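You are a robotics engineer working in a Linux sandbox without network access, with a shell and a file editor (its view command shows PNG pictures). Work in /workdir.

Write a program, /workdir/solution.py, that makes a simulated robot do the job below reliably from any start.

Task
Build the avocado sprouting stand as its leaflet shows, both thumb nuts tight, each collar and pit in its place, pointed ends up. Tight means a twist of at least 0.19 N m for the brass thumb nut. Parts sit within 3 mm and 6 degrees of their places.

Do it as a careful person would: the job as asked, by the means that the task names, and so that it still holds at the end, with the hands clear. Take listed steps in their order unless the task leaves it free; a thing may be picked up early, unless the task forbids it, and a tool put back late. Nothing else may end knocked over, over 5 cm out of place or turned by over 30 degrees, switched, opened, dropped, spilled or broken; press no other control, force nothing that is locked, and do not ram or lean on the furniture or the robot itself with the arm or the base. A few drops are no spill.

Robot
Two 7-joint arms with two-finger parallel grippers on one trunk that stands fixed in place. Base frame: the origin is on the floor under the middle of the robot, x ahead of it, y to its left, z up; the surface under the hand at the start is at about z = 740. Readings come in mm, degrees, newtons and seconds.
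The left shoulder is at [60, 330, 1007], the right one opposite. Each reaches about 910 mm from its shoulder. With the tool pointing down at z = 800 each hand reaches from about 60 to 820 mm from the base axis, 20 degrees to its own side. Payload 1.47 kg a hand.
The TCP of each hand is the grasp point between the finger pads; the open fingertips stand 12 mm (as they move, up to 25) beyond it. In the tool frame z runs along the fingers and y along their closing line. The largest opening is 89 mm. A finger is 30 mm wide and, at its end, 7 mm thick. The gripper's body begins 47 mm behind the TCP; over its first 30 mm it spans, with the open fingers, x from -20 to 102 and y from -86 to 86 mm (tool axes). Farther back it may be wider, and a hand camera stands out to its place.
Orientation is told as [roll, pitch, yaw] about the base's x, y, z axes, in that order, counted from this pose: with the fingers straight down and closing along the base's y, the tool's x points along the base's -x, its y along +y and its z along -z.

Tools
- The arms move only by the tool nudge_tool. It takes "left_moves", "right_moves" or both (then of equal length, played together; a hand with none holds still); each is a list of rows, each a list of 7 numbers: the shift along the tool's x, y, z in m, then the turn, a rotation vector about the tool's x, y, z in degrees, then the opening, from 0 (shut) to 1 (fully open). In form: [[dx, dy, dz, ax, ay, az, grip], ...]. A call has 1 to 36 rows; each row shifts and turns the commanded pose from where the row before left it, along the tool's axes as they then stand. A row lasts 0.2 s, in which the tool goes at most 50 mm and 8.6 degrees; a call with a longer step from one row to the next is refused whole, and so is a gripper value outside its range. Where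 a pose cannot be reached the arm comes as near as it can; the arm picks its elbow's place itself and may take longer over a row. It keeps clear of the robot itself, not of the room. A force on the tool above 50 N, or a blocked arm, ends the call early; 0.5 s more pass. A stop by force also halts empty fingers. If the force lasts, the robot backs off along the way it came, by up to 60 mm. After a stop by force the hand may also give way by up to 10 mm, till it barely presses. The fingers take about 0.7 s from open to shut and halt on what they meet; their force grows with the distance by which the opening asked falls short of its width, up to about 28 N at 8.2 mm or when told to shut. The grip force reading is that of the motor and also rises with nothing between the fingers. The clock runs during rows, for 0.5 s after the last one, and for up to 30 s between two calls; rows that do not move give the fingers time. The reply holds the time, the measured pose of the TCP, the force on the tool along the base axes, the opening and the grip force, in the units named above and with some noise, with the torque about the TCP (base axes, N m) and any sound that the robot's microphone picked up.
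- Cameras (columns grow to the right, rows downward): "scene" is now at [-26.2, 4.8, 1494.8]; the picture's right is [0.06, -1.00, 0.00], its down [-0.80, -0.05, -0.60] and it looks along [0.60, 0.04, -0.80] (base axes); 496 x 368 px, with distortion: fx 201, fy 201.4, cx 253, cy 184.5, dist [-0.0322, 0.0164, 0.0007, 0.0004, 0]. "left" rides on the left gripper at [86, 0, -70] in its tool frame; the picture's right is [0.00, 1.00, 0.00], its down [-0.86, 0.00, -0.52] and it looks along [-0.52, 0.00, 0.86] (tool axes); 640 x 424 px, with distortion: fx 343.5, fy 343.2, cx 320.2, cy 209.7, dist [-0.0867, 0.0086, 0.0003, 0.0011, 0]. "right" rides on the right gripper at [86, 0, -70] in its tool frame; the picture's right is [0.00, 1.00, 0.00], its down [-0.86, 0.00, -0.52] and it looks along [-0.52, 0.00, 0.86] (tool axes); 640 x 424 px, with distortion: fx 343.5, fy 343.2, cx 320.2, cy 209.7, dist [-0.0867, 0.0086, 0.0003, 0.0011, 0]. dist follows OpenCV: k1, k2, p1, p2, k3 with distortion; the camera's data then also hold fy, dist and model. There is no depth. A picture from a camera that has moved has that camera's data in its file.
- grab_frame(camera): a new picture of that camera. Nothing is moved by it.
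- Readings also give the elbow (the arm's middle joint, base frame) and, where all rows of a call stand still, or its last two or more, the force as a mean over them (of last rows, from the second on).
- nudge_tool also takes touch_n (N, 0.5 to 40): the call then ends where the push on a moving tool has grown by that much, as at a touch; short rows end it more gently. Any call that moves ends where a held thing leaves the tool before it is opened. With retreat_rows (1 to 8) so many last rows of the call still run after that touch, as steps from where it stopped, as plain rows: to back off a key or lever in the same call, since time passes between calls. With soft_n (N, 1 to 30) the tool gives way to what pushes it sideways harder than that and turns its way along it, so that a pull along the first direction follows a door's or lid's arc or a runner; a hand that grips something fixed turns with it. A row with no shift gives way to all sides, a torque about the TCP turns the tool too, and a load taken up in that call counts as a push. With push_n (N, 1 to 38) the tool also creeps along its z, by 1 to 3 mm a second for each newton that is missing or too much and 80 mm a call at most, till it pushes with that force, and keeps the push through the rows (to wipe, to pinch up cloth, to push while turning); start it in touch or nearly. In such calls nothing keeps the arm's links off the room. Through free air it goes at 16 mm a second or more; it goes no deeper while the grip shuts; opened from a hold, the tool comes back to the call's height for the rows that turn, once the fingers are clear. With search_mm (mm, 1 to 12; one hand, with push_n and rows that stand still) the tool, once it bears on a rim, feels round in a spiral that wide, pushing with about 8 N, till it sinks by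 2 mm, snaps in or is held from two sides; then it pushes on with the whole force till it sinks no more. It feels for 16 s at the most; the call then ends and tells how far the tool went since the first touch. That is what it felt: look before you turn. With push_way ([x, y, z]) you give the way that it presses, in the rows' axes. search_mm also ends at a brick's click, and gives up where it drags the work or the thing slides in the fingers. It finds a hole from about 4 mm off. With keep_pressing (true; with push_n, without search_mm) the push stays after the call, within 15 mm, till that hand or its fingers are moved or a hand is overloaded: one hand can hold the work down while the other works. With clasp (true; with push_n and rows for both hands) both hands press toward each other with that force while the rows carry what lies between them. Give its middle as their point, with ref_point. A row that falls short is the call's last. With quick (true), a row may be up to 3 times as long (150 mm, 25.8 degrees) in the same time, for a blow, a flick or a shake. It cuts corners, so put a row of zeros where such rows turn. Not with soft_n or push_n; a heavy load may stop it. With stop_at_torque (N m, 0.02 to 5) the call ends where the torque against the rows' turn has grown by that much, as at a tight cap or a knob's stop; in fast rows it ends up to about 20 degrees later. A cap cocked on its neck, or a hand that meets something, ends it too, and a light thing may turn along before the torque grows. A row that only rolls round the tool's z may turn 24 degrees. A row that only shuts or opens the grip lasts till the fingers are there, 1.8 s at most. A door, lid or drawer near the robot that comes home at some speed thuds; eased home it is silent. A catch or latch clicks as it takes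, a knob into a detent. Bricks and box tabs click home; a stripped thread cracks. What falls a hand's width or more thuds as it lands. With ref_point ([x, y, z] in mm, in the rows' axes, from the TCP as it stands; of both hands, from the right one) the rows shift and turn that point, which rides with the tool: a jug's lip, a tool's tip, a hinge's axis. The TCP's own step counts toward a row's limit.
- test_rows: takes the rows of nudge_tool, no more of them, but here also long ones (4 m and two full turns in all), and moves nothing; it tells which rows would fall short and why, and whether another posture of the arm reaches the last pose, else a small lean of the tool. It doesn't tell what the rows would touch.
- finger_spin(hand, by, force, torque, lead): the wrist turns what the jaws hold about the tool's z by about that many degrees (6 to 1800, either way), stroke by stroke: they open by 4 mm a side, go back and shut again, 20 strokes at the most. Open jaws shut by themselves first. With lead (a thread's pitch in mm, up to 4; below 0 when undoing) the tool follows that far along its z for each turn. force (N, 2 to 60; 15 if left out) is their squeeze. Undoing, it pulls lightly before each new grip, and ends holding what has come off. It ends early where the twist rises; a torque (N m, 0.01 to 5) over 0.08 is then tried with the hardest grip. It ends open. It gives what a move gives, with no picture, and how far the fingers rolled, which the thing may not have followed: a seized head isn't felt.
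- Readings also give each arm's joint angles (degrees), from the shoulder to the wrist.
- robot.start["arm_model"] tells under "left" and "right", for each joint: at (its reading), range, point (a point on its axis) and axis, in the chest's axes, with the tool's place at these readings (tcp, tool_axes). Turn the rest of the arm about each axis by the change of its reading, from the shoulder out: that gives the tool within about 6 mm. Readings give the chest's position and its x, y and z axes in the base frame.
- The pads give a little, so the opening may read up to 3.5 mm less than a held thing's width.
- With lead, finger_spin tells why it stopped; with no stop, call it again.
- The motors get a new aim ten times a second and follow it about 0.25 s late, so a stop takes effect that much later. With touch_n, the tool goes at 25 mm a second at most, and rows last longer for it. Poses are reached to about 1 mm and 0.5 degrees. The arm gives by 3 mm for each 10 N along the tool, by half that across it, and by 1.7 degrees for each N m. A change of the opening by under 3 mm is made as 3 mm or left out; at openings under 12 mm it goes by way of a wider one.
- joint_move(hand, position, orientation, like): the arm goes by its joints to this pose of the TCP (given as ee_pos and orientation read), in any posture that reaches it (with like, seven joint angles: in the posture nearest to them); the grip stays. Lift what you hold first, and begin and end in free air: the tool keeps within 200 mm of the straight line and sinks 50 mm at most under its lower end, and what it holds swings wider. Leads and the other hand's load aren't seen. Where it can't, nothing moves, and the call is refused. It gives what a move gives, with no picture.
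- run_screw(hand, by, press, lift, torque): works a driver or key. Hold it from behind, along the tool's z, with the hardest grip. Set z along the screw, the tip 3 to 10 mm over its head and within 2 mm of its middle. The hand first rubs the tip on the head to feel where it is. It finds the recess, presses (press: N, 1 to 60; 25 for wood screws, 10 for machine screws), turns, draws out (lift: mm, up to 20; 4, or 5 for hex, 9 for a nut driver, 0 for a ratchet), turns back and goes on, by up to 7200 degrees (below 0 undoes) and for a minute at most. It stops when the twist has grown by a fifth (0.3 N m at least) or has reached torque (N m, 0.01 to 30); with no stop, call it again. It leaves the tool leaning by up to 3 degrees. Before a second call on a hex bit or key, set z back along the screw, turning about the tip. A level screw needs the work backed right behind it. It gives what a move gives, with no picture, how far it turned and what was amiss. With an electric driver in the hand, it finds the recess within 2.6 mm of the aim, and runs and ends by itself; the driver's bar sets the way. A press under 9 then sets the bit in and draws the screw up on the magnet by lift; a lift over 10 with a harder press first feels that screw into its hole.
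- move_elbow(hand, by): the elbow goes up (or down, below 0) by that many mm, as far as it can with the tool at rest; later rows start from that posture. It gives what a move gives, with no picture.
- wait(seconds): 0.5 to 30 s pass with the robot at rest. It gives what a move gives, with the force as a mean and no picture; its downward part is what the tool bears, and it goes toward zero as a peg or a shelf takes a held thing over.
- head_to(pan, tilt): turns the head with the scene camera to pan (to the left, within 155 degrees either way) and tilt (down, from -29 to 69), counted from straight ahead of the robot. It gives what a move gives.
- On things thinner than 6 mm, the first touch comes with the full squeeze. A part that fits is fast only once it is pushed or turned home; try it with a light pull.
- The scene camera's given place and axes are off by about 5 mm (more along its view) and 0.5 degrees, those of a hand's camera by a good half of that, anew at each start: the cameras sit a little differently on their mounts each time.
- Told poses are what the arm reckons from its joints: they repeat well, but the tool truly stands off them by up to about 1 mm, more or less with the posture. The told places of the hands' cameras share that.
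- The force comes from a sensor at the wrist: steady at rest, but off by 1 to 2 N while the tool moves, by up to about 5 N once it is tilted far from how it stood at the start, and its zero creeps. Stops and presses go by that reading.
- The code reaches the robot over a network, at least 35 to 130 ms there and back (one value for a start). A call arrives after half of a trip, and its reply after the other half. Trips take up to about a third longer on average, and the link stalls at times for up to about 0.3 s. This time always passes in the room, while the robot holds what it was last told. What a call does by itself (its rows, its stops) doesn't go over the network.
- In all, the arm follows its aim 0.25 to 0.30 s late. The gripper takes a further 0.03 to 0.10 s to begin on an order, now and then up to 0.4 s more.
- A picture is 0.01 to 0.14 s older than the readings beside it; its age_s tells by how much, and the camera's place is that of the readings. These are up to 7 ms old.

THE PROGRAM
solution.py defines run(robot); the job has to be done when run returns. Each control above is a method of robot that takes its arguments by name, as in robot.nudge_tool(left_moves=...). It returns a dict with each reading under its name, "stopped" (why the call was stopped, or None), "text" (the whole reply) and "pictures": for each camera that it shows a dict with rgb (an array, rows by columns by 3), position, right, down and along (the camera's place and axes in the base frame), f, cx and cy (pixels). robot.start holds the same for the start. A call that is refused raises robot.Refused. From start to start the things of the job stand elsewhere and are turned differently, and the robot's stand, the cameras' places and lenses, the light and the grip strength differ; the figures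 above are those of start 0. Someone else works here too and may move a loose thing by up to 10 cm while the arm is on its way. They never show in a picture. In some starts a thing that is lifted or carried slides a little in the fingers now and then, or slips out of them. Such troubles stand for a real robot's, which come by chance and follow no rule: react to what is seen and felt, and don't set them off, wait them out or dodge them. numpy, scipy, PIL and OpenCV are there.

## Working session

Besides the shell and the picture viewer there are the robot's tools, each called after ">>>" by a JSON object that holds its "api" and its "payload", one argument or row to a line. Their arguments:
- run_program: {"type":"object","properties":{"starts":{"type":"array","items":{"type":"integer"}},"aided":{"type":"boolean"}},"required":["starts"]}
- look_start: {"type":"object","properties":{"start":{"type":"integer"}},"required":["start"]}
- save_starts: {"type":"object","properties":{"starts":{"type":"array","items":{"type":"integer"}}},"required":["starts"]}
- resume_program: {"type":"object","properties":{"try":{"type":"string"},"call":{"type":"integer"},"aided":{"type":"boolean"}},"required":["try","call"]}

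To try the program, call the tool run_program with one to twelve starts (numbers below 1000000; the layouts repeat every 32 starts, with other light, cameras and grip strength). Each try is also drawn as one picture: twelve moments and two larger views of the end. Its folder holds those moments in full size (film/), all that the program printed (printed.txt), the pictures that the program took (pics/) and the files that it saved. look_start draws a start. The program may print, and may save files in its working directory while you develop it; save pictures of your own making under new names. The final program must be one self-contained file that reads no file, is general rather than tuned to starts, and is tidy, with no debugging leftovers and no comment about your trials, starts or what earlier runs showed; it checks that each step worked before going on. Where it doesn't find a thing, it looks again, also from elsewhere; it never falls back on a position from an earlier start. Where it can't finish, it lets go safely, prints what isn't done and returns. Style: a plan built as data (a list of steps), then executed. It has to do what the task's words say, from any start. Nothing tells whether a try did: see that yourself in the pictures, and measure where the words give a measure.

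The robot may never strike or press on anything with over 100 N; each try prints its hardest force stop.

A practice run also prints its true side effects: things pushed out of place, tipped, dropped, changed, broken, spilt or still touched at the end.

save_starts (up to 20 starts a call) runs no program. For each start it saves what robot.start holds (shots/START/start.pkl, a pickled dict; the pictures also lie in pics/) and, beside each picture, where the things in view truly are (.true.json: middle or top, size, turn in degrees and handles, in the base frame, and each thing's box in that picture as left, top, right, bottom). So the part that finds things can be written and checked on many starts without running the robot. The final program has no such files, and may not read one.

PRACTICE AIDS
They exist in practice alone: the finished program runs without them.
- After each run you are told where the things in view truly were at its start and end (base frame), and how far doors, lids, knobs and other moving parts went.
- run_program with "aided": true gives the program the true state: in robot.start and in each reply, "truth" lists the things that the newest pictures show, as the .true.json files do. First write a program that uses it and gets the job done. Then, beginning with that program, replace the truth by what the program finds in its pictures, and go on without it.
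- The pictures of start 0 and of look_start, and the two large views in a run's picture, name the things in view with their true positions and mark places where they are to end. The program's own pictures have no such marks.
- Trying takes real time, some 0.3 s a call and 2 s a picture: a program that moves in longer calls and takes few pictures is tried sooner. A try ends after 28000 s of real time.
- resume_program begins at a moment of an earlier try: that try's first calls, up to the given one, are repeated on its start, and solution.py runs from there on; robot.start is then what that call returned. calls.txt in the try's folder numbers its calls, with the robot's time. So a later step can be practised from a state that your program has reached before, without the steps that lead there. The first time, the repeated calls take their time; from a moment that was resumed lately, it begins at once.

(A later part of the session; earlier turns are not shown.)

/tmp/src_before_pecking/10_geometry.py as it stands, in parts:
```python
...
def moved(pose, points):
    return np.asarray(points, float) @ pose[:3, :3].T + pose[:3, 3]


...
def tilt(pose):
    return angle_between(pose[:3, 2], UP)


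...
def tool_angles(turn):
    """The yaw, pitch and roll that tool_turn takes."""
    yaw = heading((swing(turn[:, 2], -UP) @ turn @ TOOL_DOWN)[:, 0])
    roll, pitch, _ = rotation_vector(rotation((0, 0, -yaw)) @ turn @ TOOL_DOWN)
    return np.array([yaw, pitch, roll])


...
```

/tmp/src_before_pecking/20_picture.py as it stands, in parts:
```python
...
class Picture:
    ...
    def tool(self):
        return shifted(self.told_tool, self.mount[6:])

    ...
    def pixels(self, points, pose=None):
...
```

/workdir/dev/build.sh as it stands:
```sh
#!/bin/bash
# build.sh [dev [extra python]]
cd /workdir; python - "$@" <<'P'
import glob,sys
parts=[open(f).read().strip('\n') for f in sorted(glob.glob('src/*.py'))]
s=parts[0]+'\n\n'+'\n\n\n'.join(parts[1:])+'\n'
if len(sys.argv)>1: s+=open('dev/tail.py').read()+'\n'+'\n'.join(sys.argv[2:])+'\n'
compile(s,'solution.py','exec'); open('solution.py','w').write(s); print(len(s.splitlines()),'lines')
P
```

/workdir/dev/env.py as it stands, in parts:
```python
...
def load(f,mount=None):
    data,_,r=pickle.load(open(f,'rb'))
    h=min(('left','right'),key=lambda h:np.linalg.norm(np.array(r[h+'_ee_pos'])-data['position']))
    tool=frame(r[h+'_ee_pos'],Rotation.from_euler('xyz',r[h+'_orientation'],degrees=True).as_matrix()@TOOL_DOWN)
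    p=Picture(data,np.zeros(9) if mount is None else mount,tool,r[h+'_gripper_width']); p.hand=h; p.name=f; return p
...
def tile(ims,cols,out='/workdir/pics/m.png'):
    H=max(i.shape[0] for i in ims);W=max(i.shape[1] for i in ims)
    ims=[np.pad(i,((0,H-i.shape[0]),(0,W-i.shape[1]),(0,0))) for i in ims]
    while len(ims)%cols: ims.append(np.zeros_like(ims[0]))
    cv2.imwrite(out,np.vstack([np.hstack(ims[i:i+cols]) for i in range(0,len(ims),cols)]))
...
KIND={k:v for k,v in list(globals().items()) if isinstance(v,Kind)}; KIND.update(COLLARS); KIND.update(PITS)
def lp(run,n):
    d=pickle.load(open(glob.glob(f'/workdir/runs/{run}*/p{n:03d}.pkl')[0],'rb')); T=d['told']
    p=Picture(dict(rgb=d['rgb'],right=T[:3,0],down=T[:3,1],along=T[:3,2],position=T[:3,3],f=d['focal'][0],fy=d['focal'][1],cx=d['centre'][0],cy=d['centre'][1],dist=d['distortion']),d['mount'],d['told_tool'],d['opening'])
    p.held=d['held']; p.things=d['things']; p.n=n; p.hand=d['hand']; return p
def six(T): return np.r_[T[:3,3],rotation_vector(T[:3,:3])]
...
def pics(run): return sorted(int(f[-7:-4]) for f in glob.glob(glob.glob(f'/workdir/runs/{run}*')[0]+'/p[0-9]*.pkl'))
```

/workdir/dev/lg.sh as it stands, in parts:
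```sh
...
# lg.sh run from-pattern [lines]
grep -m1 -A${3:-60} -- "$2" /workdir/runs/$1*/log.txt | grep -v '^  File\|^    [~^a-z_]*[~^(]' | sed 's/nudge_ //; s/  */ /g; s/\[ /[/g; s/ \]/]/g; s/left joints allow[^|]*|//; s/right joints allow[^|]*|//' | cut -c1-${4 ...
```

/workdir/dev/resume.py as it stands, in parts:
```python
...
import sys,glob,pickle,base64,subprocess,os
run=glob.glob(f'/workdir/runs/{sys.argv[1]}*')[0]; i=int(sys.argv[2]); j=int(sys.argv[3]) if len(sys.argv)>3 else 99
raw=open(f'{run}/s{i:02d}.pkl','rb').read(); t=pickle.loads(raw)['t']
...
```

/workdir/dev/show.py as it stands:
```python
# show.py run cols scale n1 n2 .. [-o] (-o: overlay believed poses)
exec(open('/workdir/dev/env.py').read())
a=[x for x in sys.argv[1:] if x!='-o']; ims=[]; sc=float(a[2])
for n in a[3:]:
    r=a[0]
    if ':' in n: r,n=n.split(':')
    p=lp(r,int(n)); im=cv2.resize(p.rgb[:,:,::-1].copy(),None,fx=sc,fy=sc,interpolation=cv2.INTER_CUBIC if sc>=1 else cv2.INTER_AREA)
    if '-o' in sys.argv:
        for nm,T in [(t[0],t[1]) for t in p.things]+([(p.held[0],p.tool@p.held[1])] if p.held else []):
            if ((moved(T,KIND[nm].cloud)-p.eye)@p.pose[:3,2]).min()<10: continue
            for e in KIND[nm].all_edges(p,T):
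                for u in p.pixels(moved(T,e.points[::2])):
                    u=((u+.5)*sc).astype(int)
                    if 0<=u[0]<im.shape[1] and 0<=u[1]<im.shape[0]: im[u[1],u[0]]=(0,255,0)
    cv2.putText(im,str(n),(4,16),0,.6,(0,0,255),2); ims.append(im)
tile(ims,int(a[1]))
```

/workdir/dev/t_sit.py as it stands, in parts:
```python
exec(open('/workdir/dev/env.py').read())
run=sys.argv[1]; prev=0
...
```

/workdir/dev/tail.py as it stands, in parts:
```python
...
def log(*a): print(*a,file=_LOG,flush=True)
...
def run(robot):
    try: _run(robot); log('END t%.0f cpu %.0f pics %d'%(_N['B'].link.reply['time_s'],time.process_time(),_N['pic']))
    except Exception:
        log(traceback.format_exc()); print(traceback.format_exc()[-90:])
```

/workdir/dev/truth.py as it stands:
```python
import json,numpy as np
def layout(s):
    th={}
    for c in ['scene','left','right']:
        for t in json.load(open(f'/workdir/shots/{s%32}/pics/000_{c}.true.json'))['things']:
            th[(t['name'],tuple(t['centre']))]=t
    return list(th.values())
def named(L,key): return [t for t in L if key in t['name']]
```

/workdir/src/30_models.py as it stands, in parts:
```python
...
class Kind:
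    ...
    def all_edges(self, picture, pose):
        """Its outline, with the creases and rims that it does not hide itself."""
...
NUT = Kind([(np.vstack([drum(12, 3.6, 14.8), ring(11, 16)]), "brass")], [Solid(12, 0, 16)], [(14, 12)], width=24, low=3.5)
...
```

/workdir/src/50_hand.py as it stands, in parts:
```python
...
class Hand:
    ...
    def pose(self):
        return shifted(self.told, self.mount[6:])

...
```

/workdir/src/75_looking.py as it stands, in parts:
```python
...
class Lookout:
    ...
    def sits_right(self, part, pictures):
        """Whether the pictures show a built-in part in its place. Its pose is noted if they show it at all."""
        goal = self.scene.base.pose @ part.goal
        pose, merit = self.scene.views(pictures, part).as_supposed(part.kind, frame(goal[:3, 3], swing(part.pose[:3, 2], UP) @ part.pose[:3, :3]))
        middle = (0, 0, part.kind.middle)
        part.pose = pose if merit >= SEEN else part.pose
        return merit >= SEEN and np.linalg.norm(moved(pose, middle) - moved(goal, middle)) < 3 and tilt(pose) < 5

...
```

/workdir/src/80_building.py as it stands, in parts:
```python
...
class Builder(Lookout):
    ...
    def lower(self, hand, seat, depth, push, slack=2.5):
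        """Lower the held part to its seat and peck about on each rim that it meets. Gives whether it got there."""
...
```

View /workdir/pics/m.png

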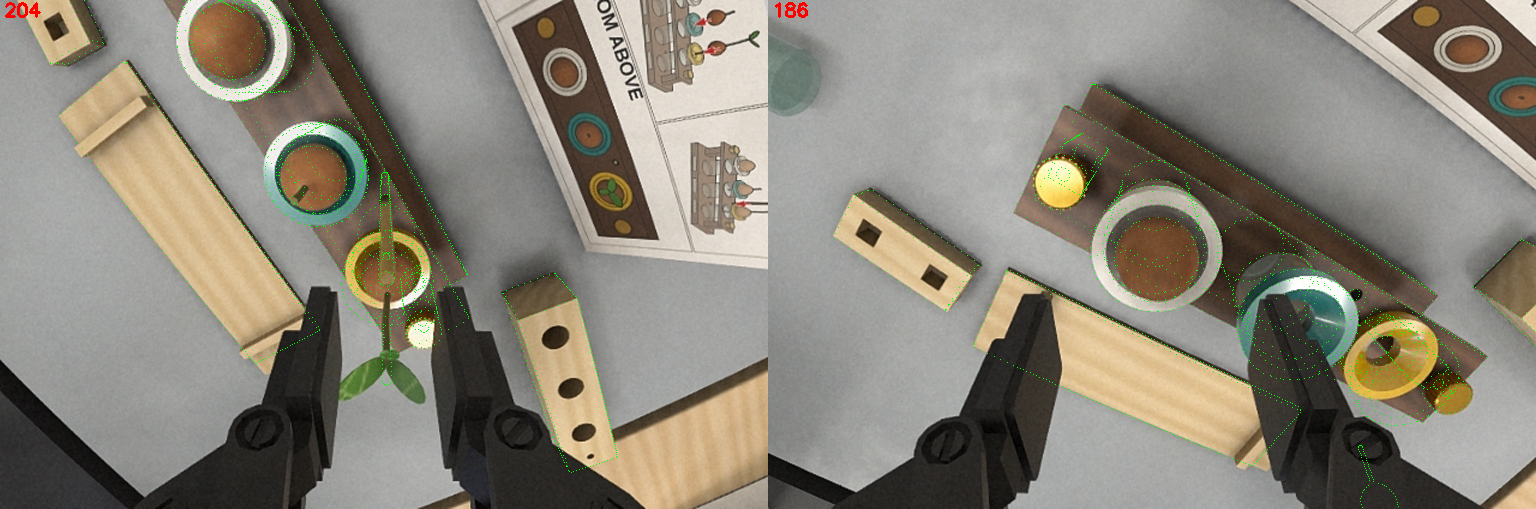

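```bash
cd /workdir && python - <<'E'
def sub(f,a,b,n=1):
    s=open(f).read(); assert s.count(a)>=1,(f,a); open(f,'w').write(s.replace(a,b,n))
sub('src/75_looking.py',"< 3 and tilt(pose) < 5","< 3 and tilt(pose) < (12 if part.kind is NUT else 5.5)")
sub('dev/tail.py',"    except Exception:\n        log(traceback.format_exc()); print(traceback.format_exc()[-90:])","""    except Exception:
        log(traceback.format_exc()); print(traceback.format_exc()[-90:])
    try:
        r=robot.grab_frame(camera='scene'); th=r.get('truth')
        if th:
            th=th['things'] if isinstance(th,dict) else th
            pickle.dump(th,open('truth_end.pkl','wb'))
    except Exception as e: log('notruth',e)""")
E
cat > dev/sum.py <<'E'
# sum.py RUNPREFIX [-v] -> compact summary of each run
import sys,glob,re,pickle,os,numpy as np
for d in sorted(glob.glob(f'/workdir/runs/{sys.argv[1]}*'),key=lambda d:int(d.split('start')[-1])):
    L=open(d+'/log.txt').read().split('\n'); s=int(d.split('start')[-1])
    pk=[f"{l.split()[1][:4]}{l.split()[4]}{'' if l.split()[2]=='True' else '!'}" for l in L if l.startswith('LOWER') and l.split()[4]!='0']
    step=None; tr=[]
    for l in L:
        if l.startswith('STEP'): step=l.split()[1]
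        if l.startswith('TROUBLE'): tr.append(f"{step}:{l[8:].replace('the ','')[:34]}")
        if l.startswith('SITS') and 'False' in l: tr.append(f"{step}:sits{l.split()[3]}")
        if l.startswith('Traceback'): tr.append('CRASH')
        if 'final=False' in l: tr.append(f"{step}:relay {l.split()[1]}")
    end=[l for l in L if l.startswith('END')]
    print(f"== {os.path.basename(d)} L{s%32} step{step}",end[0] if end else '', open(d+'/printed.txt').read().strip()[:60].replace('\n',' | '),'\n   pecks',' '.join(pk),'\n   ','; '.join(tr))
    if os.path.exists(d+'/truth_end.pkl'):
        th=pickle.load(open(d+'/truth_end.pkl','rb')); b=[t for t in th if t['name']=='sprouting stand base']
        if b:
            a=np.radians(b[0]['yaw']); R=np.array([[np.cos(a),np.sin(a)],[-np.sin(a),np.cos(a)]]); out=[]
            for t in th:
                if any(k in t['name'] for k in('avocado','stake')) and 'rack' not in t['name']:
                    q=R@(np.array(t['centre'][:2])-b[0]['centre'][:2]); out.append(f"{t['name'].split()[0][:5]}({q[0]:.0f},{q[1]:.0f},{t['centre'][2]:.0f})t{t['tilt']}")
            print('   ',' '.join(out))
E
dev/build.sh dev
```

```text
1939 lines
```

>>> {"api": "run_program", "payload": {
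  "starts": [64,67,71,70],
  "aided": true
}}

```text
start 64: the program ran to its end; ended at 1694 s after 760 calls; force stops 0; side effects: none; picture: runs/014_start64/film.png
truly, at the start (base frame, mm): sprouting stand base middle [648.0, 29.0, 751.0], turned -89.0 degrees; stand post middle [418.0, 202.0, 791.0], turned -118.0 degrees; stand post middle [392.0, 152.0, 791.0], turned -118.0 degrees; vase rail middle [439.0, 26.0, 749.0], turned 175.0 degrees; glass vase middle [650.0, 361.0, 790.0], turned 98.0 degrees; white pit collar middle [588.0, -343.0, 749.0], turned -146.0 degrees; bare avocado pit middle [742.0, -251.0, 809.0], turned -87.0 degrees; glass vase middle [744.0, 45.0, 790.0], turned 136.0 degrees; teal pit collar middle [393.0, -107.0, 749.0], turned -110.0 degrees; sprouted avocado pit middle [746.0, -311.0, 807.0], turned -87.0 degrees; glass vase middle [745.0, 182.0, 790.0], turned 75.0 degrees; yellow pit collar middle [547.0, -160.0, 749.0], turned -99.0 degrees; leafy avocado pit middle [536.0, -249.0, 755.0], turned 111.0 degrees; bamboo stake middle [748.0, -347.0, 852.0], turned -87.0 degrees; brass thumb nut middle [619.0, 464.0, 748.0], turned -163.0 degrees; brass thumb nut middle [724.0, 265.0, 748.0], turned -159.0 degrees
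truly, at the end (base frame, mm): sprouting stand base middle [649.0, 29.0, 751.0], turned -89.0 degrees; stand post middle [646.0, 159.0, 793.0], turned 179.0 degrees; stand post middle [652.0, -101.0, 793.0], turned 179.0 degrees; vase rail middle [649.0, 29.0, 825.0], turned -89.0 degrees; glass vase middle [647.0, 106.0, 806.0], turned 40.0 degrees; white pit collar middle [648.0, 107.0, 857.0], turned -116.0 degrees; bare avocado pit middle [648.0, 107.0, 874.0], turned -117.0 degrees; glass vase middle [651.0, -50.0, 806.0], turned 107.0 degrees; teal pit collar middle [650.0, 29.0, 857.0], turned -95.0 degrees; sprouted avocado pit middle [649.0, 29.0, 871.0], turned 1.0 degrees; glass vase middle [649.0, 29.0, 806.0], turned 46.0 degrees; yellow pit collar middle [651.0, -50.0, 857.0], turned -51.0 degrees; leafy avocado pit middle [649.0, -43.0, 892.0], turned 145.0 degrees; bamboo stake middle [748.0, -347.0, 852.0], turned -87.0 degrees; brass thumb nut middle [652.0, -101.0, 837.0], turned 4.0 degrees; brass thumb nut middle [646.0, 159.0, 837.0], turned 98.0 degrees
truly, parts that move: brown carton left bottom flap turns from 90 (shut) to 0 (open) degrees: 0 at the start, 0 to 0 on the way, 0 at the end; brown carton left wall turns from 90 (shut) to 0 (open) degrees: 2 at the start, 2 to 2 on the way, 2 at the end
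Stopped because the part is nowhere in sight. Not done: the leafy pit, the stake, the last check.

start 67: the program ran to its end; ended at 1470 s after 697 calls; force stops 0; side effects: none; picture: runs/014_start67/film.png
truly, at the start (base frame, mm): sprouting stand base middle [646.0, 90.0, 751.0], turned -90.0 degrees; stand post middle [543.0, 379.0, 791.0], turned -90.0 degrees; stand post middle [544.0, 323.0, 791.0], turned -90.0 degrees; vase rail middle [479.0, 47.0, 759.0], turned 103.0 degrees; glass vase middle [676.0, 319.0, 790.0], turned 26.0 degrees; white pit collar middle [610.0, -276.0, 749.0], turned 22.0 degrees; bare avocado pit middle [714.0, -165.0, 809.0], turned -82.0 degrees; glass vase middle [751.0, 291.0, 790.0], turned -86.0 degrees; teal pit collar middle [629.0, -187.0, 749.0], turned 179.0 degrees; sprouted avocado pit middle [723.0, -224.0, 807.0], turned -82.0 degrees; yellow pit collar middle [490.0, -159.0, 749.0], turned -57.0 degrees; leafy avocado pit middle [728.0, 155.0, 764.0], turned 69.0 degrees; bamboo stake middle [728.0, -259.0, 852.0], turned -82.0 degrees; brass thumb nut middle [373.0, 402.0, 748.0], turned 57.0 degrees; brass thumb nut middle [351.0, 293.0, 748.0], turned 144.0 degrees; rail rest middle [501.0, 106.0, 749.0], turned -82.0 degrees
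truly, at the end (base frame, mm): sprouting stand base middle [645.0, 90.0, 751.0], turned -90.0 degrees; stand post middle [645.0, 220.0, 793.0], turned 178.0 degrees; stand post middle [645.0, -40.0, 793.0], turned -93.0 degrees; vase rail middle [646.0, 90.0, 824.0], turned -90.0 degrees; glass vase middle [646.0, 168.0, 806.0], turned -34.0 degrees; white pit collar middle [647.0, 169.0, 857.0], turned 67.0 degrees; bare avocado pit middle [647.0, 169.0, 874.0], turned 0.0 degrees; glass vase middle [645.0, 91.0, 806.0], turned -130.0 degrees; teal pit collar middle [645.0, 90.0, 857.0], turned -153.0 degrees; sprouted avocado pit middle [645.0, 90.0, 871.0], turned 0.0 degrees; glass vase middle [645.0, 12.0, 806.0], turned -169.0 degrees; yellow pit collar middle [645.0, 13.0, 857.0], turned -59.0 degrees; leafy avocado pit middle [637.0, 18.0, 891.0], turned 176.0 degrees; bamboo stake middle [728.0, -260.0, 852.0], turned -82.0 degrees; brass thumb nut middle [645.0, 220.0, 837.0], turned 14.0 degrees; brass thumb nut middle [645.0, -40.0, 837.0], turned 100.0 degrees
truly, parts that move: brown carton left bottom flap turns from 90 (shut) to 0 (open) degrees: 0 at the start, 0 to 0 on the way, 0 at the end; brown carton left wall turns from 90 (shut) to 0 (open) degrees: 2 at the start, 2 to 2 on the way, 2 at the end
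Stopped because the part is nowhere in sight. Not done: the leafy pit, the stake, the last check.

start 71: the program ran to its end; ended at 1856 s after 905 calls; force stops 0; side effects: none; picture: runs/014_start71/film.png
truly, at the start (base frame, mm): sprouting stand base middle [630.0, -124.0, 751.0], turned -90.0 degrees; stand post middle [483.0, 153.0, 791.0], turned -61.0 degrees; stand post middle [511.0, 104.0, 791.0], turned -61.0 degrees; vase rail middle [439.0, -265.0, 759.0], turned -76.0 degrees; glass vase middle [721.0, -132.0, 790.0], turned -54.0 degrees; white pit collar middle [526.0, -456.0, 749.0], turned 1.0 degrees; bare avocado pit middle [715.0, -392.0, 809.0], turned -100.0 degrees; glass vase middle [632.0, 194.0, 790.0], turned -179.0 degrees; teal pit collar middle [411.0, -205.0, 749.0], turned 172.0 degrees; sprouted avocado pit middle [706.0, -451.0, 807.0], turned -100.0 degrees; glass vase middle [680.0, 72.0, 790.0], turned -4.0 degrees; yellow pit collar middle [565.0, -335.0, 749.0], turned 145.0 degrees; leafy avocado pit middle [788.0, -446.0, 755.0], turned 10.0 degrees; bamboo stake middle [700.0, -486.0, 852.0], turned -100.0 degrees; brass thumb nut middle [589.0, 307.0, 748.0], turned -73.0 degrees; brass thumb nut middle [483.0, 262.0, 748.0], turned -96.0 degrees
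truly, at the end (base frame, mm): sprouting stand base middle [630.0, -125.0, 751.0], turned -90.0 degrees; stand post middle [630.0, -255.0, 793.0], turned -92.0 degrees; stand post middle [629.0, 5.0, 793.0], turned -2.0 degrees; vase rail middle [630.0, -125.0, 824.0], turned -90.0 degrees; glass vase middle [630.0, -125.0, 806.0], turned -39.0 degrees; white pit collar middle [630.0, -46.0, 857.0], turned 46.0 degrees; bare avocado pit middle [629.0, -46.0, 874.0], turned -178.0 degrees; glass vase middle [630.0, -46.0, 806.0], turned 136.0 degrees; teal pit collar middle [630.0, -125.0, 857.0], turned -157.0 degrees; sprouted avocado pit middle [630.0, -126.0, 871.0], turned 0.0 degrees; glass vase middle [631.0, -204.0, 806.0], turned 12.0 degrees; yellow pit collar middle [630.0, -203.0, 857.0], turned -170.0 degrees; leafy avocado pit middle [788.0, -446.0, 755.0], turned 10.0 degrees; bamboo stake middle [700.0, -486.0, 852.0], turned -100.0 degrees; brass thumb nut middle [630.0, -255.0, 837.0], turned -177.0 degrees; brass thumb nut middle [629.0, 5.0, 837.0], turned -120.0 degrees
Stopped because the stand's base is not in sight. Not done: the sprouted pit, the leafy pit, the stake, the last check.

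start 70: the program ran to its end; ended at 953 s after 337 calls; force stops 0; side effects: none; picture: runs/014_start70/film.png
truly, at the start (base frame, mm): sprouting stand base middle [642.0, -5.0, 751.0], turned -91.0 degrees; stand post middle [495.0, 268.0, 791.0], turned -110.0 degrees; stand post middle [476.0, 215.0, 791.0], turned -110.0 degrees; vase rail middle [398.0, 145.0, 744.0], turned -92.0 degrees; glass vase middle [624.0, 212.0, 790.0], turned 31.0 degrees; white pit collar middle [518.0, -229.0, 749.0], turned 59.0 degrees; bare avocado pit middle [740.0, -288.0, 809.0], turned -85.0 degrees; glass vase middle [691.0, 385.0, 790.0], turned -43.0 degrees; teal pit collar middle [644.0, -243.0, 749.0], turned -33.0 degrees; sprouted avocado pit middle [744.0, -347.0, 807.0], turned -85.0 degrees; glass vase middle [735.0, 105.0, 790.0], turned 158.0 degrees; yellow pit collar middle [501.0, -363.0, 749.0], turned 158.0 degrees; leafy avocado pit middle [724.0, -91.0, 757.0], turned -165.0 degrees; brass thumb nut middle [781.0, 253.0, 748.0], turned 91.0 degrees; brass thumb nut middle [509.0, 395.0, 748.0], turned -96.0 degrees; post holder middle [485.0, 242.0, 750.0], turned -110.0 degrees
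truly, at the end (base frame, mm): sprouting stand base middle [642.0, -5.0, 751.0], turned -92.0 degrees; stand post middle [645.0, 125.0, 793.0], turned 176.0 degrees; stand post middle [638.0, -135.0, 793.0], turned 176.0 degrees; vase rail middle [642.0, -5.0, 824.0], turned -91.0 degrees; glass vase middle [644.0, 73.0, 806.0], turned -15.0 degrees; white pit collar middle [644.0, 73.0, 857.0], turned 73.0 degrees; bare avocado pit middle [645.0, 73.0, 874.0], turned -2.0 degrees; glass vase middle [641.0, -5.0, 806.0], turned -89.0 degrees; teal pit collar middle [642.0, -4.0, 857.0], turned -19.0 degrees; sprouted avocado pit middle [642.0, -4.0, 871.0], turned -2.0 degrees; glass vase middle [640.0, -82.0, 806.0], turned 111.0 degrees; yellow pit collar middle [640.0, -82.0, 857.0], turned -158.0 degrees; leafy avocado pit middle [724.0, -91.0, 757.0], turned -165.0 degrees; bamboo stake middle [747.0, -383.0, 852.0], turned -86.0 degrees; brass thumb nut middle [638.0, -135.0, 837.0], turned -1.0 degrees; brass thumb nut middle [645.0, 125.0, 837.0], turned -141.0 degrees
truly, parts that move: brown carton left bottom flap turns from 90 (shut) to 0 (open) degrees: 0 at the start, 0 to 0 on the way, 0 at the end; brown carton left wall turns from 90 (shut) to 0 (open) degrees: 2 at the start, 2 to 2 on the way, 2 at the end
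Stopped because no hand can take the part to its place. Not done: the leafy pit, the stake, the last check.
```

```bash
cd /workdir; python dev/sum.py 014; grep -h "^SITS leafy\|^EXAMINED\|^LOWER leafy" runs/014_start64/log.txt runs/014_start67/log.txt | cut -c1-120
```

```text
== 014_start64 L0 step13 END t1694 cpu 75 pics 268 Stopped because the part is nowhere in sight. Not done: the  
   pecks POST3 VASE2 VASE1 VASE3 
    3:part slipped out of fingers; 3:nut does not get tight; 4:relay NUT; 4:part slipped out of fingers; 4:nut does not get tight; 13:stand is not where it was; 13:part has shifted; 13:relay leafy; 13:part slipped out of fingers; 13:sits1; 13:sits3; 13:part does not sit right; 13:fingers did not close on part; 13:part is nowhere in sight; 13:part is nowhere in sight; 13:part is nowhere in sight; 13:part is nowhere in sight
    bare(-78,0,874)t1 sprou(0,0,871)t5 leafy(72,-1,892)t14 bambo(378,92,852)t0
== 014_start67 L3 step13 END t1470 cpu 57 pics 236 Stopped because the part is nowhere in sight. Not done: the  
   pecks POST1 POST2 VASE2 spro16! spro7 
    0:relay leafy; 10:part is not where it was seen; 13:sits1; 13:sits3; 13:part does not sit right; 13:part slipped out of fingers; 13:part is nowhere in sight; 13:part is nowhere in sight; 13:part is nowhere in sight; 13:part is nowhere in sight; 13:part is nowhere in sight; 13:part is nowhere in sight
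    bare(-79,2,874)t1 sprou(0,0,871)t4 leafy(72,-8,891)t20 bambo(350,83,852)t0
== 014_start70 L6 step13 END t953 cpu 38 pics 101 Stopped because no hand can take the part to its place. Not  
   pecks POST2 VASE2 VASE9 
    2:part is not where it was seen; 4:relay NUT; 12:sits1; 13:no hand can take part to its place; 13:no hand can take part to its place; 13:no hand can take part to its place; 13:no hand can take part to its place; 13:no hand can take part to its place; 13:no hand can take part to its place
    bare(-78,0,874)t4 sprou(-1,-0,871)t5 leafy(83,85,757)t91 bambo(374,118,852)t0
== 014_start71 L7 step12 END t1856 cpu 70 pics 336 Stopped because the stand's base is not in sight. Not done:  
   pecks VASE1 VASE2 VASE1 spro16! 
    4:relay NUT; 6:sits1; 11:sits1; 11:sits3; 11:part does not sit right; 12:sits1; 12:sits3; 12:part does not sit right; 12:stand is not where it was; 12:stand is not in sight; 12:stand is not in sight; 12:stand is not in sight; 12:stand's base is not in sight; 12:stand is not in sight; 12:stand's base is not in sight; 12:stand's base is not in sight
    bare(-79,-1,874)t4 sprou(1,-0,871)t12 leafy(321,158,755)t93 bambo(361,70,852)t0
EXAMINED NUT True [511.6 269.2 737.8] [ 0. -0.  1.]
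EXAMINED NUT False [644.3 158.6 836.6] [-0.  0.  1.]
EXAMINED NUT True [666.3 230.3 737.4] [ 0.  -0.1  1. ]
EXAMINED NUT True [388.5  38.1 737.9] [ 0. -0.  1.]
EXAMINED NUT False [ 650.5 -100.   837.2] [-0. -0.  1.]
EXAMINED NUT True [ 642.2 -187.7  740. ] [-0.  0.  1.]
LOWER leafy True pecks 0 [-0.5 -0.   0.1] tilt 0.1
EXAMINED leafy True [ 497.9 -262.1  758.4] [ 0.9  0.3 -0.1]
LOWER leafy True pecks 0 [0.9 0.1 0.1] tilt 0.2
EXAMINED leafy True [ 400.8 -144.7  758.2] [-0.  -1.  -0.1]
EXAMINED leafy True [ 402.6 -187.3  758.3] [ 0.1 -1.  -0.1]
LOWER leafy True pecks 0 [ 0.6 -0.9  1.9] tilt 0.3
SITS leafy False 1 [ 0.7  4.8 -0.9] tilt 5.9
SITS leafy False 3 [1.8 1.3 3.1] tilt 4.3
EXAMINED leafy True [652.3 -49.7 855.5] [-0.1  0.   1. ]
LOWER leafy True pecks 0 [ 0.9 -1.   0.4] tilt 0.1
EXAMINED leafy True [361.2  16.2 757.8] [ 0. -1. -0.]
EXAMINED yellow True [ 424.1 -119.9  740.6] [-0. -0.  1.]
LOWER leafy True pecks 0 [ 0.6 -0.2  0.8] tilt 0.2
SITS leafy False 1 [1.6 2.  0.4] tilt 11.4
SITS leafy False 3 [ 1.7 -0.9  1.5] tilt 5.5
EXAMINED leafy True [647.2  11.5 854. ] [-0.1  0.   1. ]
```

```bash
cd /workdir && sed -n '/^STEP 3/,/^STEP 5/p' runs/014_start64/log.txt | grep "STEP\|MOVE\|TROUBLE\|EXAM\|LOWER\|finger\|SITS\|left the\|study NUT p\[.*,\|sound\|hear" | grep -v "^time_s" | sed 's/nudge_ //; s/  */ /g; s/\[ /[/g; s/{.by.*}//' | cut -c1-200
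```

```text
STEP 3 the thumb nut at the NEW end t171.8 cpu 18
 MOVE NUT [619. 464.6 740. ] left final=True to [646.3 159.8 829. ] cost 5 [-165. 0. 0.] c0 [166. -0. 0.] c5
 #105 t197 l n13 p[586.8 227.4 882.8] a[172.5 -0.1 0. ] F[0. -0.5 -0.4] w14.0 STOP row 11: the held thing left the tool q[7 18 4 109 -2 54 5]
 left joints allow a turn about the tool's z of: [190.0, -180.0] | heard: thud | stopped in row 11 (left hand): the held thing left the tool; the commanded pose is now the measured one M [0.06, -0.01,
TROUBLE the part slipped out of the fingers
 study NUT p[43, 44, 45] ag1.26 at[511.8 268.8 739.1] d[0.8 0.1 -0. ] r[-0. -0. 0.]
 study NUT p[43, 44, 45] ag1.79 at[511.6 269.2 737.8] d[0.6 0.4 -1.4] r[0.7 0.2 0. ]
EXAMINED NUT True [511.6 269.2 737.8] [0. -0. 1.]
 MOVE NUT [511.6 269.2 737.8] left final=True to [646.3 159.8 829. ] cost 6 [-180. -0. -1.] c1 [166. -0. 0.] c5
LOWER NUT True pecks 0 [0.1 -0.6 1.6] tilt 0.1
 #143 t300 l finger n0  p[645.9 159.3 863.2] a[-164. -0.1 0.1] F[0.4 -0.3 0.5] w0.0 STOP the grip shut on nothing 
 fingers rolled: 510.0 | strokes: 4 | stopped: the grip shut on nothing M [0.04, 0.03, 0.0]
TROUBLE the nut does not get tight
 study NUT p[50, 51, 52] ag0.23 at[644.3 158.6 836.6] d[-1.7 -0.5 0. ] r[0. 0. 0.]
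 study NUT p[50, 51, 52] ag0.25 at[644.8 158.9 837.4] d[-1.3 -0.1 0.8] r[0.1 -0.3 0. ]
EXAMINED NUT False [644.3 158.6 836.6] [-0. 0. 1.]
 MOVE NUT [724.2 265.5 739.9] left final=True to [645.9 159.7 829. ] cost 9 [-105. 0. 0.] c4 [166. -0. 0.] c5
LOWER NUT True pecks 0 [0.2 0.1 -0.2] tilt 0.1
 #165 t398 l finger n0  p[645.7 159.9 860.1] a[-14.5 -0.3 -0.1] F[0.7 -0.2 0. ] w36.8 
 fingers rolled: 1080.0 | strokes: 7 M [0.02, 0.09, 0.0]
 #166 t460 l finger n0  p[646.5 160.6 858.1] a[-14.7 -0.2 -0.9] F[0.4 -0.2 0. ] w36.0 
 fingers rolled: 900.0 | strokes: 6 M [0.02, 0.04, 0.0]
 #167 t493 l finger n0  p[645.8 161.2 858. ] a[136.4 0.9 0.4] F[0.3 -0.1 0.1] w36.0 STOP the twist at the wrist rose to the torque asked for 
 fingers rolled: 205.0 | strokes: 4 | stopped: the twist at the wrist rose to the torque asked for M [0.0, 0.04, 0.0]
SITS NUT True 1 [-0.2 0.5 0. ] tilt 0.0
STEP 4 the thumb nut at the IN LEAF end t496.7 cpu 21
 study NUT p[66, 67, 68] ag1.09 at[666.7 229.5 739.5] d[0.9 -1. -0. ] r[0. 0. -0.]
 study NUT p[66, 67, 68] ag1.66 at[666.3 230.3 737.4] d[0.6 -0.4 -2.2] r[3.3 1.9 -0. ]
EXAMINED NUT True [666.3 230.3 737.4] [0. -0.1 1. ]
 MOVE NUT [666.3 230.3 737.4] left final=False to [400. 40. 740.] cost 30 [105. 6. 1.] c4 [135. 10. 0.] c1
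LOWER NUT True pecks 0 [-0.3 -0.3 -1.8] tilt 0.1
 MOVE NUT [399.7 39.7 740. ] right final=True to [652.3 -100.5 829. ] cost 5 [-135. 0. 0.] c0 [-164. -0. -0.] c5
 #219 t579 r n11 p[426. 27. 883.4] a[-137.9 -0.1 0.2] F[-0.7 -0.7 -0.4] w13.6 STOP row 4: the held thing left the tool q[39 13 6 115 -2 52 4]
TROUBLE the part slipped out of the fingers
 study NUT p[84, 85, 86] ag1.08 at[388.8 37.6 739.6] d[0.1 -0.9 -0. ] r[-0. -0. -0.]
 study NUT p[84, 85, 86] ag1.78 at[388.5 38.1 737.9] d[-0.1 -0.5 -1.7] r[0.6 1. 0. ]
EXAMINED NUT True [388.5 38.1 737.9] [0. -0. 1.]
 MOVE NUT [388.5 38.1 737.9] right final=True to [652.3 -100.5 829. ] cost 7 [-120. -0. -1.] c2 [-164. -0. -0.] c5
LOWER NUT True pecks 0 [0.3 0.4 2.2] tilt 0.2
 #261 t683 r finger n0  p[650.5 -100. 862.8] a[-163.7 -0.2 0.4] F[0.5 -0.6 1.3] w0.0 STOP the grip shut on nothing 
 fingers rolled: 360.0 | strokes: 3 | stopped: the grip shut on nothing M [0.06, 0.03, 0.0]
TROUBLE the nut does not get tight
 study NUT p[91, 92, 93] ag0.20 at[650.5 -100. 837.2] d[-1.9 -0.1 -0. ] r[-0. 0. -0.]
 study NUT p[91, 92, 93] ag0.23 at[651.6 -101.1 838.4] d[-0.8 -1.1 1.2] r[0. -0. 0.]
EXAMINED NUT False [650.5 -100. 837.2] [-0. -0. 1.]
 study NUT p[102, 103, 104] ag1.59 at[642.2 -187.7 740. ] d[0.1 -0.2 -0. ] r[-0. -0. 0.]
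 study NUT p[102, 103, 104] ag1.69 at[642. -188. 739.6] d[-0.1 -0.3 -0.4] r[-2.2 1.1 0. ]
EXAMINED NUT True [642.2 -187.7 740. ] [-0. 0. 1.]
 MOVE NUT [642.2 -187.7 740. ] right final=True to [652.1 -100.3 829. ] cost 6 [-150. 0. 0.] c1 [-164. -0. -0.] c5
LOWER NUT True pecks 0 [-0. 0. -0.] tilt 0.1
 #311 t831 r finger n0  p[652.4 -100.6 859.8] a[46.2 0.2 0.7] F[-0.1 -0.4 -0.1] w37.2 
 fingers rolled: 1050.0 | strokes: 7 M [0.07, 0.0, 0.01]
 #312 t892 r finger n0  p[652.6 -101. 857.7] a[35.7 0. 0. ] F[0. -0.2 0.1] w36.8 
 fingers rolled: 910.0 | strokes: 6 M [0.04, 0.0, 0.0]
 #313 t928 r finger n0  p[652.1 -100.7 857.3] a[-165.7 0.2 -0.1] F[-0.2 -0.2 0. ] w36.0 STOP the twist at the wrist rose to the torque asked for 
 fingers rolled: 240.0 | strokes: 4 | stopped: the twist at the wrist rose to the torque asked for M [0.04, -0.03, 0.0]
SITS NUT True 1 [-0.2 0.2 -0. ] tilt 0.0
STEP 5 the vase at NEW t932.0 cpu 27
```

```bash
cd /workdir && cat > dev/crop.py <<'E'
# crop.py RUN cols half scale n:x,y,z ... [-o]  -> crops around a 3D point (last point is reused)
exec(open('/workdir/dev/env.py').read())
a=[x for x in sys.argv[1:] if x!='-o']; ims=[]; half=float(a[2]); size=int(a[3]); r=a[0]
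for it in a[4:]:
    if '/' in it: r,it=it.split('/')
    n=it.split(':')[0]
    if ':' in it: pt=np.array(it.split(':')[1].split(','),float)
    p=lp(r,int(n)); u=p.pixels(pt); sc=size/2/(half*p.focal[0]/((pt-p.eye)@p.pose[:3,2]))
    M=np.array([[sc,0,size/2-sc*u[0]],[0,sc,size/2-sc*u[1]]]); im=cv2.warpAffine(p.rgb[:,:,::-1].copy(),M,(size,size),flags=cv2.INTER_CUBIC)
    if '-o' in sys.argv:
        for nm,T in [(t[0],t[1]) for t in p.things]:
            if np.linalg.norm(moved(T,KIND[nm].cloud)-pt,axis=1).min()>25: continue
            for e in KIND[nm].all_edges(p,T):
                for v in p.pixels(moved(T,e.points)):
                    v=np.round(M@[*v,1]).astype(int)
                    if 0<=v[0]<size and 0<=v[1]<size: im[v[1],v[0]]=(0,255,0)
    cv2.putText(im,n,(4,16),0,.5,(0,0,255),1); ims.append(im)
tile(ims,int(a[1]))
E
python dev/crop.py 014_start64 6 22 200 43:511.6,269,748 44 45 102:642,-188,748 103 104; python - <<'E'
exec(open('/workdir/dev/env.py').read())
for n in (43,84,102):
    t=lp('014_start64',n).truth; t=t['things'] if isinstance(t,dict) else t
    print([{k:v for k,v in x.items() if k!='box'} for x in t if 'nut' in x['name']])
E
```

```text
Traceback (most recent call last):
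  File "<stdin>", line 3, in <module>
AttributeError: 'Picture' object has no attribute 'truth'
```

View /workdir/pics/m.png

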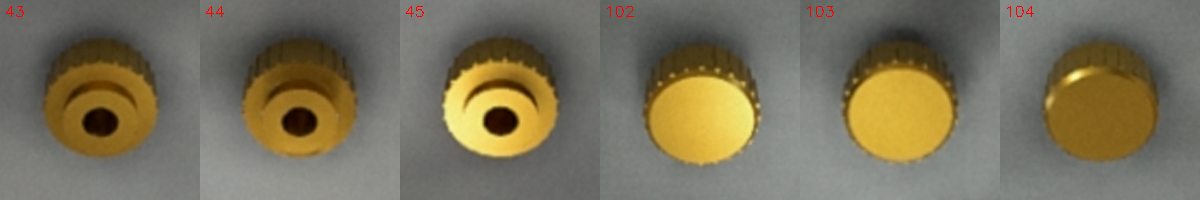

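```bash
cd /workdir && sed -i "s/p.held=d\['held'\];/p.truth=d.get('truth'); p.truth=p.truth['things'] if isinstance(p.truth,dict) else p.truth; p.call=d.get('call'); p.held=d['held'];/" dev/env.py && cat > dev/t_tilt.py <<'E'
exec(open('/workdir/dev/env.py').read())
for run in sys.argv[2:]:
  for key in sys.argv[1].split(','):
    out=[];last=None
    for n in pics(run):
        p=lp(run,n); t=[x for x in p.truth or [] if key in x['name'] and 'rack' not in x['name']]
        held=p.held and p.held[0].lower()==key
        if t and (held or (t[0]['tilt'],t[0]['centre'])!=last):
            last=(t[0]['tilt'],t[0]['centre'])
            out.append(f"{n}{'H' if held else ''}:t{t[0]['tilt']}"+(f"(me{tilt(p.tool@p.held[1]):.0f},w{p.opening:.1f},a{tool_angles(p.tool[:3,:3])[1]:.0f})" if held else f"z{t[0]['centre'][2]:.0f}"))
    print(run,key,' '.join(out))
E
python dev/t_tilt.py bare,sprouted,leafy 014_start64 014_start67 014_start70 014_start71
```

```text
014_start64 bare 1:t0z809 142H:t0(me0,w34.9,a10) 143H:t0(me0,w34.9,a10) 144:t1z874
014_start64 sprouted 1:t0z807 147H:t2(me0,w34.9,a10) 148H:t2(me0,w34.9,a10) 149:t5z871
014_start64 leafy 1:t93z755 152H:t93(me93,w34.9,a-33) 153H:t1(me0,w34.9,a60) 154H:t90(me94,w34.9,a-31) 155:t93z755 165H:t93(me93,w34.9,a-3) 166H:t90(me90,w34.9,a0) 167:t93z755 172H:t93(me92,w34.4,a52) 173:t93z755 186H:t93(me92,w34.4,a51) 187H:t2(me0,w34.0,a-40) 188:t4z893 197:t14z892
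014_start67 bare 1:t0z809 94H:t0(me0,w34.6,a20) 95H:t1(me0,w34.6,a20) 96:t1z874
014_start67 sprouted 1:t0z807 99H:t1(me0,w34.6,a10) 100H:t1(me0,w34.6,a11) 101H:t2(me0,w34.6,a14) 102:t4z871
014_start67 leafy 1:t90z764 19H:t90(me90,w34.6,a0) 20H:t90(me90,w34.6,a1) 21:t91z757 105H:t91(me90,w34.0,a49) 106H:t2(me0,w34.0,a-41) 107:t9z892 116H:t14(me10,w30.7,a-36) 117:t20z891
014_start70 bare 1:t0z809 91H:t1(me0,w34.6,a10) 92H:t1(me0,w34.6,a10) 93:t4z874
014_start70 sprouted 1:t0z807 96H:t1(me0,w34.6,a10) 97H:t1(me0,w34.6,a10) 98:t5z871
014_start70 leafy 1:t91z757
014_start71 bare 1:t0z809 116H:t1(me0,w34.7,a10) 117H:t1(me0,w34.7,a10) 118:t13z874 127H:t13(me12,w34.7,a3) 128H:t1(me0,w34.7,a-9) 129:t4z874
014_start71 sprouted 1:t0z807 132H:t0(me0,w34.7,a10) 133H:t0(me0,w34.7,a10) 134:t6z871 143H:t6(me6,w34.7,a-5) 144H:t1(me0,w34.7,a-11) 145H:t5(me0,w34.7,a-11) 146H:t11(me6,w34.7,a-5) 147:t12z871
014_start71 leafy 1:t93z755
```

```bash
cd /workdir && for s in 67 71; do sed -n '/^STEP 12/,/^STEP 13/p' runs/014_start$s/log.txt | grep "hold p\|home\|LOWER\|SITS\|touch_n': 3" | sed 's/nudge_ //; s/  */ /g; s/\[ /[/g; s/{.touch.*}//; s/STOP row//; s/: touch//; s/ q\[.*//' | cut -c1-130 | head -$([ $s = 67 ] && echo 16 || echo 9); done; grep -h "^LOWER \(bare\|spr\)" runs/014*/log.txt
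```

```text
 hold p99 (1.5, 0.05, 0.05) ag0.48 [-0.3 -0. -0. -0. -0. -0. ]
 hold p100 (0.05, 5, 3) ag0.44 [0. 0. -0.1 0. -1.7 0. ]
 hold p100 (4, 5, 6) ag0.71 [2.9 0. -3.5 0. -3.5 -0. ]
 home [640.5 87.1 888.3]
 #311 t835 r n28  p[640.7 86.9 893.2] a[-150. 13.7 -0.4] F[-0.1 -0.2 0.6] w34.6  25
 #313 t838 r n8  p[640.2 86.8 893.7] a[-150.1 13.3 -1.8] F[0.3 -0.3 0.8] w34.6  5
 #315 t840 r n8  p[641. 86.3 894. ] a[-150.1 14.8 -1.5] F[0.4 -0.5 0.8] w34.6  4
 #317 t843 r n8  p[640.5 87.1 893. ] a[-149.8 12. 0.1] F[0.4 0.4 0.5] w34.6  5
 #319 t846 r n8  p[640.9 87.1 893.8] a[-150. 14.5 -2.2] F[-0.2 -0.3 0.8] w34.6  4
 #321 t848 r n8  p[640.5 87.2 893.3] a[-149.7 13.4 1.2] F[-0.2 -0.2 0.6] w34.6  6
 #323 t851 r n8  p[640.9 86.6 894. ] a[-150.1 13.2 -3.1] F[0. -0.3 0.9] w34.6  5
 #325 t854 r n8  p[640.6 86.8 893.6] a[-149.5 15.3 1. ] F[-0.2 0.1 0.6] w34.6  4
 #327 t856 r n8  p[640.7 87.5 893.3] a[-149.4 12.1 1.6] F[0.1 0.1 0.6] w34.6  5
 #329 t859 r n8  p[641.1 86.4 893.9] a[-149.9 16.5 -1.1] F[-0.1 -0.4 0.8] w34.6  4
 #331 t861 r n9  p[641. 87.1 893.5] a[-150.1 10.8 -1.8] F[0.3 0.2 0.9] w34.6  6
 #333 t864 r n8  p[640.5 86.9 894.3] a[-150.1 15.9 -2.5] F[-0.2 -0.2 0.8] w34.6  4
 hold p132 (1.5, 0.05, 0.05) ag0.71 [-0.4 -0. -0. -0. -0. -0. ]
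 hold p133 (0.05, 5, 3) ag0.86 [0. 0. 0.1 0. -0.8 0. ]
 hold p133 (4, 5, 6) ag0.83 [0.8 -0. -0.9 0. -1.5 -0. ]
 home [628.6 -125.7 892.5]
 #384 t979 r n28  p[628.7 -125.8 892.9] a[-149.6 9.9 0.2] F[-0.4 0. 0.8] w34.7  27
LOWER sprouted True pecks 0 [0.1 -0.1 0.3] tilt 0.1
SITS sprouted False 1 [0.9 0.4 3.5] tilt 0.8
SITS sprouted False 3 [1.6 0.2 2.2] tilt 6.3
 hold p143 (1.5, 0.05, 0.05) ag0.67 [-0.2 0. -0. 0. 0. 0. ]
LOWER bare True pecks 0 [ 0.4 -0.3 -0.1] tilt 0.2
LOWER sprouted True pecks 0 [0.9 0.4 2.8] tilt 0.1
LOWER bare True pecks 0 [-0.5 -0.6  0. ] tilt 0.2
LOWER sprouted False pecks 16 [-0.8 -1.2  4. ] tilt 3.7
LOWER sprouted True pecks 7 [-1.2 -0.5  4. ] tilt 4.0
LOWER bare True pecks 0 [-0.4 -0.6 -0.1] tilt 0.3
LOWER sprouted True pecks 0 [0.3 0.8 1.1] tilt 0.2
LOWER bare True pecks 0 [ 0.8 -0.4  1. ] tilt 0.3
LOWER bare True pecks 0 [-0.3  0.4  2.1] tilt 0.1
LOWER sprouted True pecks 0 [ 0.1 -0.1  0.3] tilt 0.1
LOWER sprouted False pecks 16 [1.1 1.9 5.1] tilt 3.4
LOWER sprouted True pecks 0 [-0.3 -0.2  0.4] tilt 0.1
```

```bash
cd /workdir && python dev/crop.py 014_start67 6 45 250 99:723,-224,805 100:645,90,915 101 102:645,90,870 014_start71/132:706,-451,805 133:630,-125,915 134:630,-125,870 135 136 137 144:630,-125,915 146 -o
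```

```text
(no output)
```

View /workdir/pics/m.png

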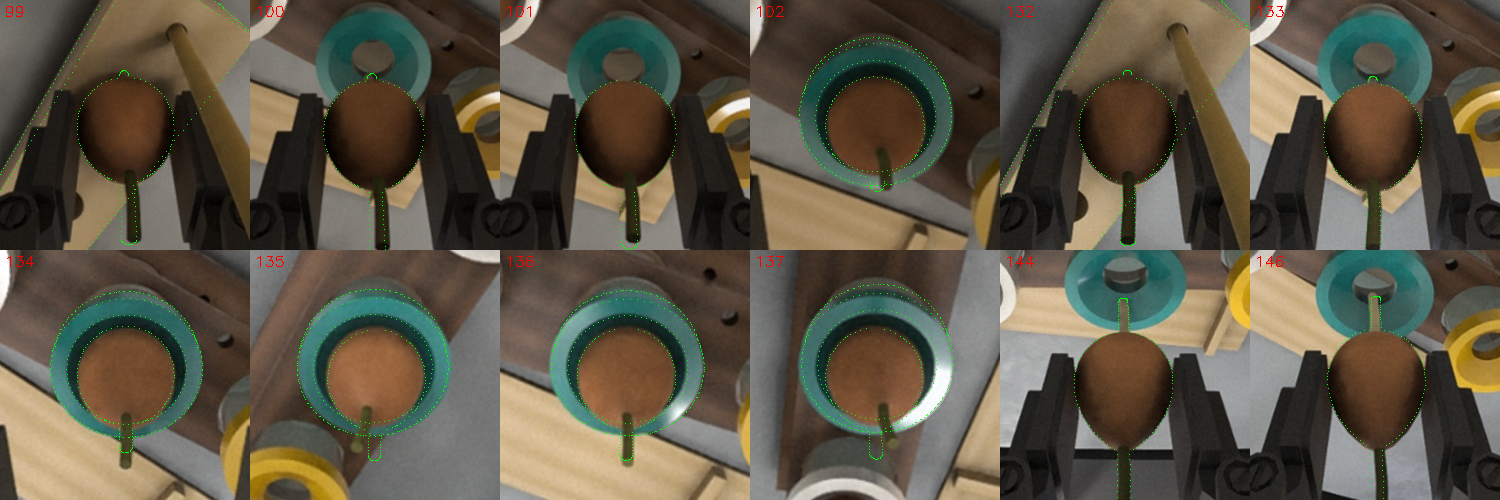

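```bash
cd /workdir
for s in 64 67 70 71; do grep "^STEP\|meas \(STAND\|BASE\)" runs/014_start$s/log.txt | awk '/^STEP/{printf " |%s:",$2} /meas/{match($0,/ag[0-9.]+/); printf " %s",substr($0,RSTART+3,RLENGTH-3)}' | cut -c1-330; echo; done; python dev/show.py 014_start71 3 0.8 133 148 149 -o; grep "meas STAND" runs/014_start71/log.txt | tail -12 | head -5 | cut -c1-120
```

```text
 |0: .97 .95 |1: .76 .86 |2: .00 .80 |3: .82 .80 .89 |4: .84 .76 .87 |5: .86 .83 |6: .78 .79 |7: .82 .81 |8: .81 .78 |9: .83 .82 |10: .87 .83 |11: .81 .80 |12: .80 .81 |13: .42 .79 .95 .81 .44

 |0: .97 .87 |1: .97 .96 |2: .00 .79 |3: .85 .85 |4: .87 .90 |5: .84 .85 |6: .74 .76 |7: .75 .81 |8: .59 .82 |9: .84 .84 |10: .83 .78 |11: .81 .82 |12: .73 .80 .75 |13: .91 .91 .81

 |0: .98 .95 |1: .80 .94 |2: .00 .84 |3: .71 .77 |4: .81 .88 |5: .75 .86 |6: .78 .75 |7: .77 .84 |8: .74 .75 |9: .74 .79 |10: .81 .76 |11: .78 .77 |12: .78 .78 .72 |13:

 |0: .98 .92 |1: .93 .94 |2: .00 .77 |3: .73 .89 |4: .78 .77 |5: .86 .89 |6: .74 .81 .81 |7: .82 .77 |8: .87 .84 |9: .77 .77 |10: .84 .81 |11: .84 .79 .84 .87 .85 |12: .80 .77 .76 .70 .44 .40 .33 .35 .25 .26 .28 .27 .27 .25 .27

    meas STAND p[144] ag0.70 at[ 630.4 -124.6  740. ] d[ 0.6  0.2 -0. ] r[ 0.  -0.   0.1]
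    meas STAND p[145] ag0.44 at[ 630.9 -123.3  740. ] d[ 0.5  1.3 -0. ] r[-0.   0.   0.1]
    meas STAND p[147, 148, 149] ag0.40 at[ 632.2 -124.4  740. ] d[1.7 0.2 0. ] r[-0.  -0.  -0.3]
    meas STAND p[174, 175, 176] ag0.33 at[ 632.7 -125.3  740. ] d[3.1 0.1 0. ] r[ 0.  -0.   0.2]
    meas STAND p[177, 178, 179] ag0.35 at[ 632.5 -125.4  740. ] d[ 2.9 -0.1 -0. ] r[0.  0.  0.2]
```

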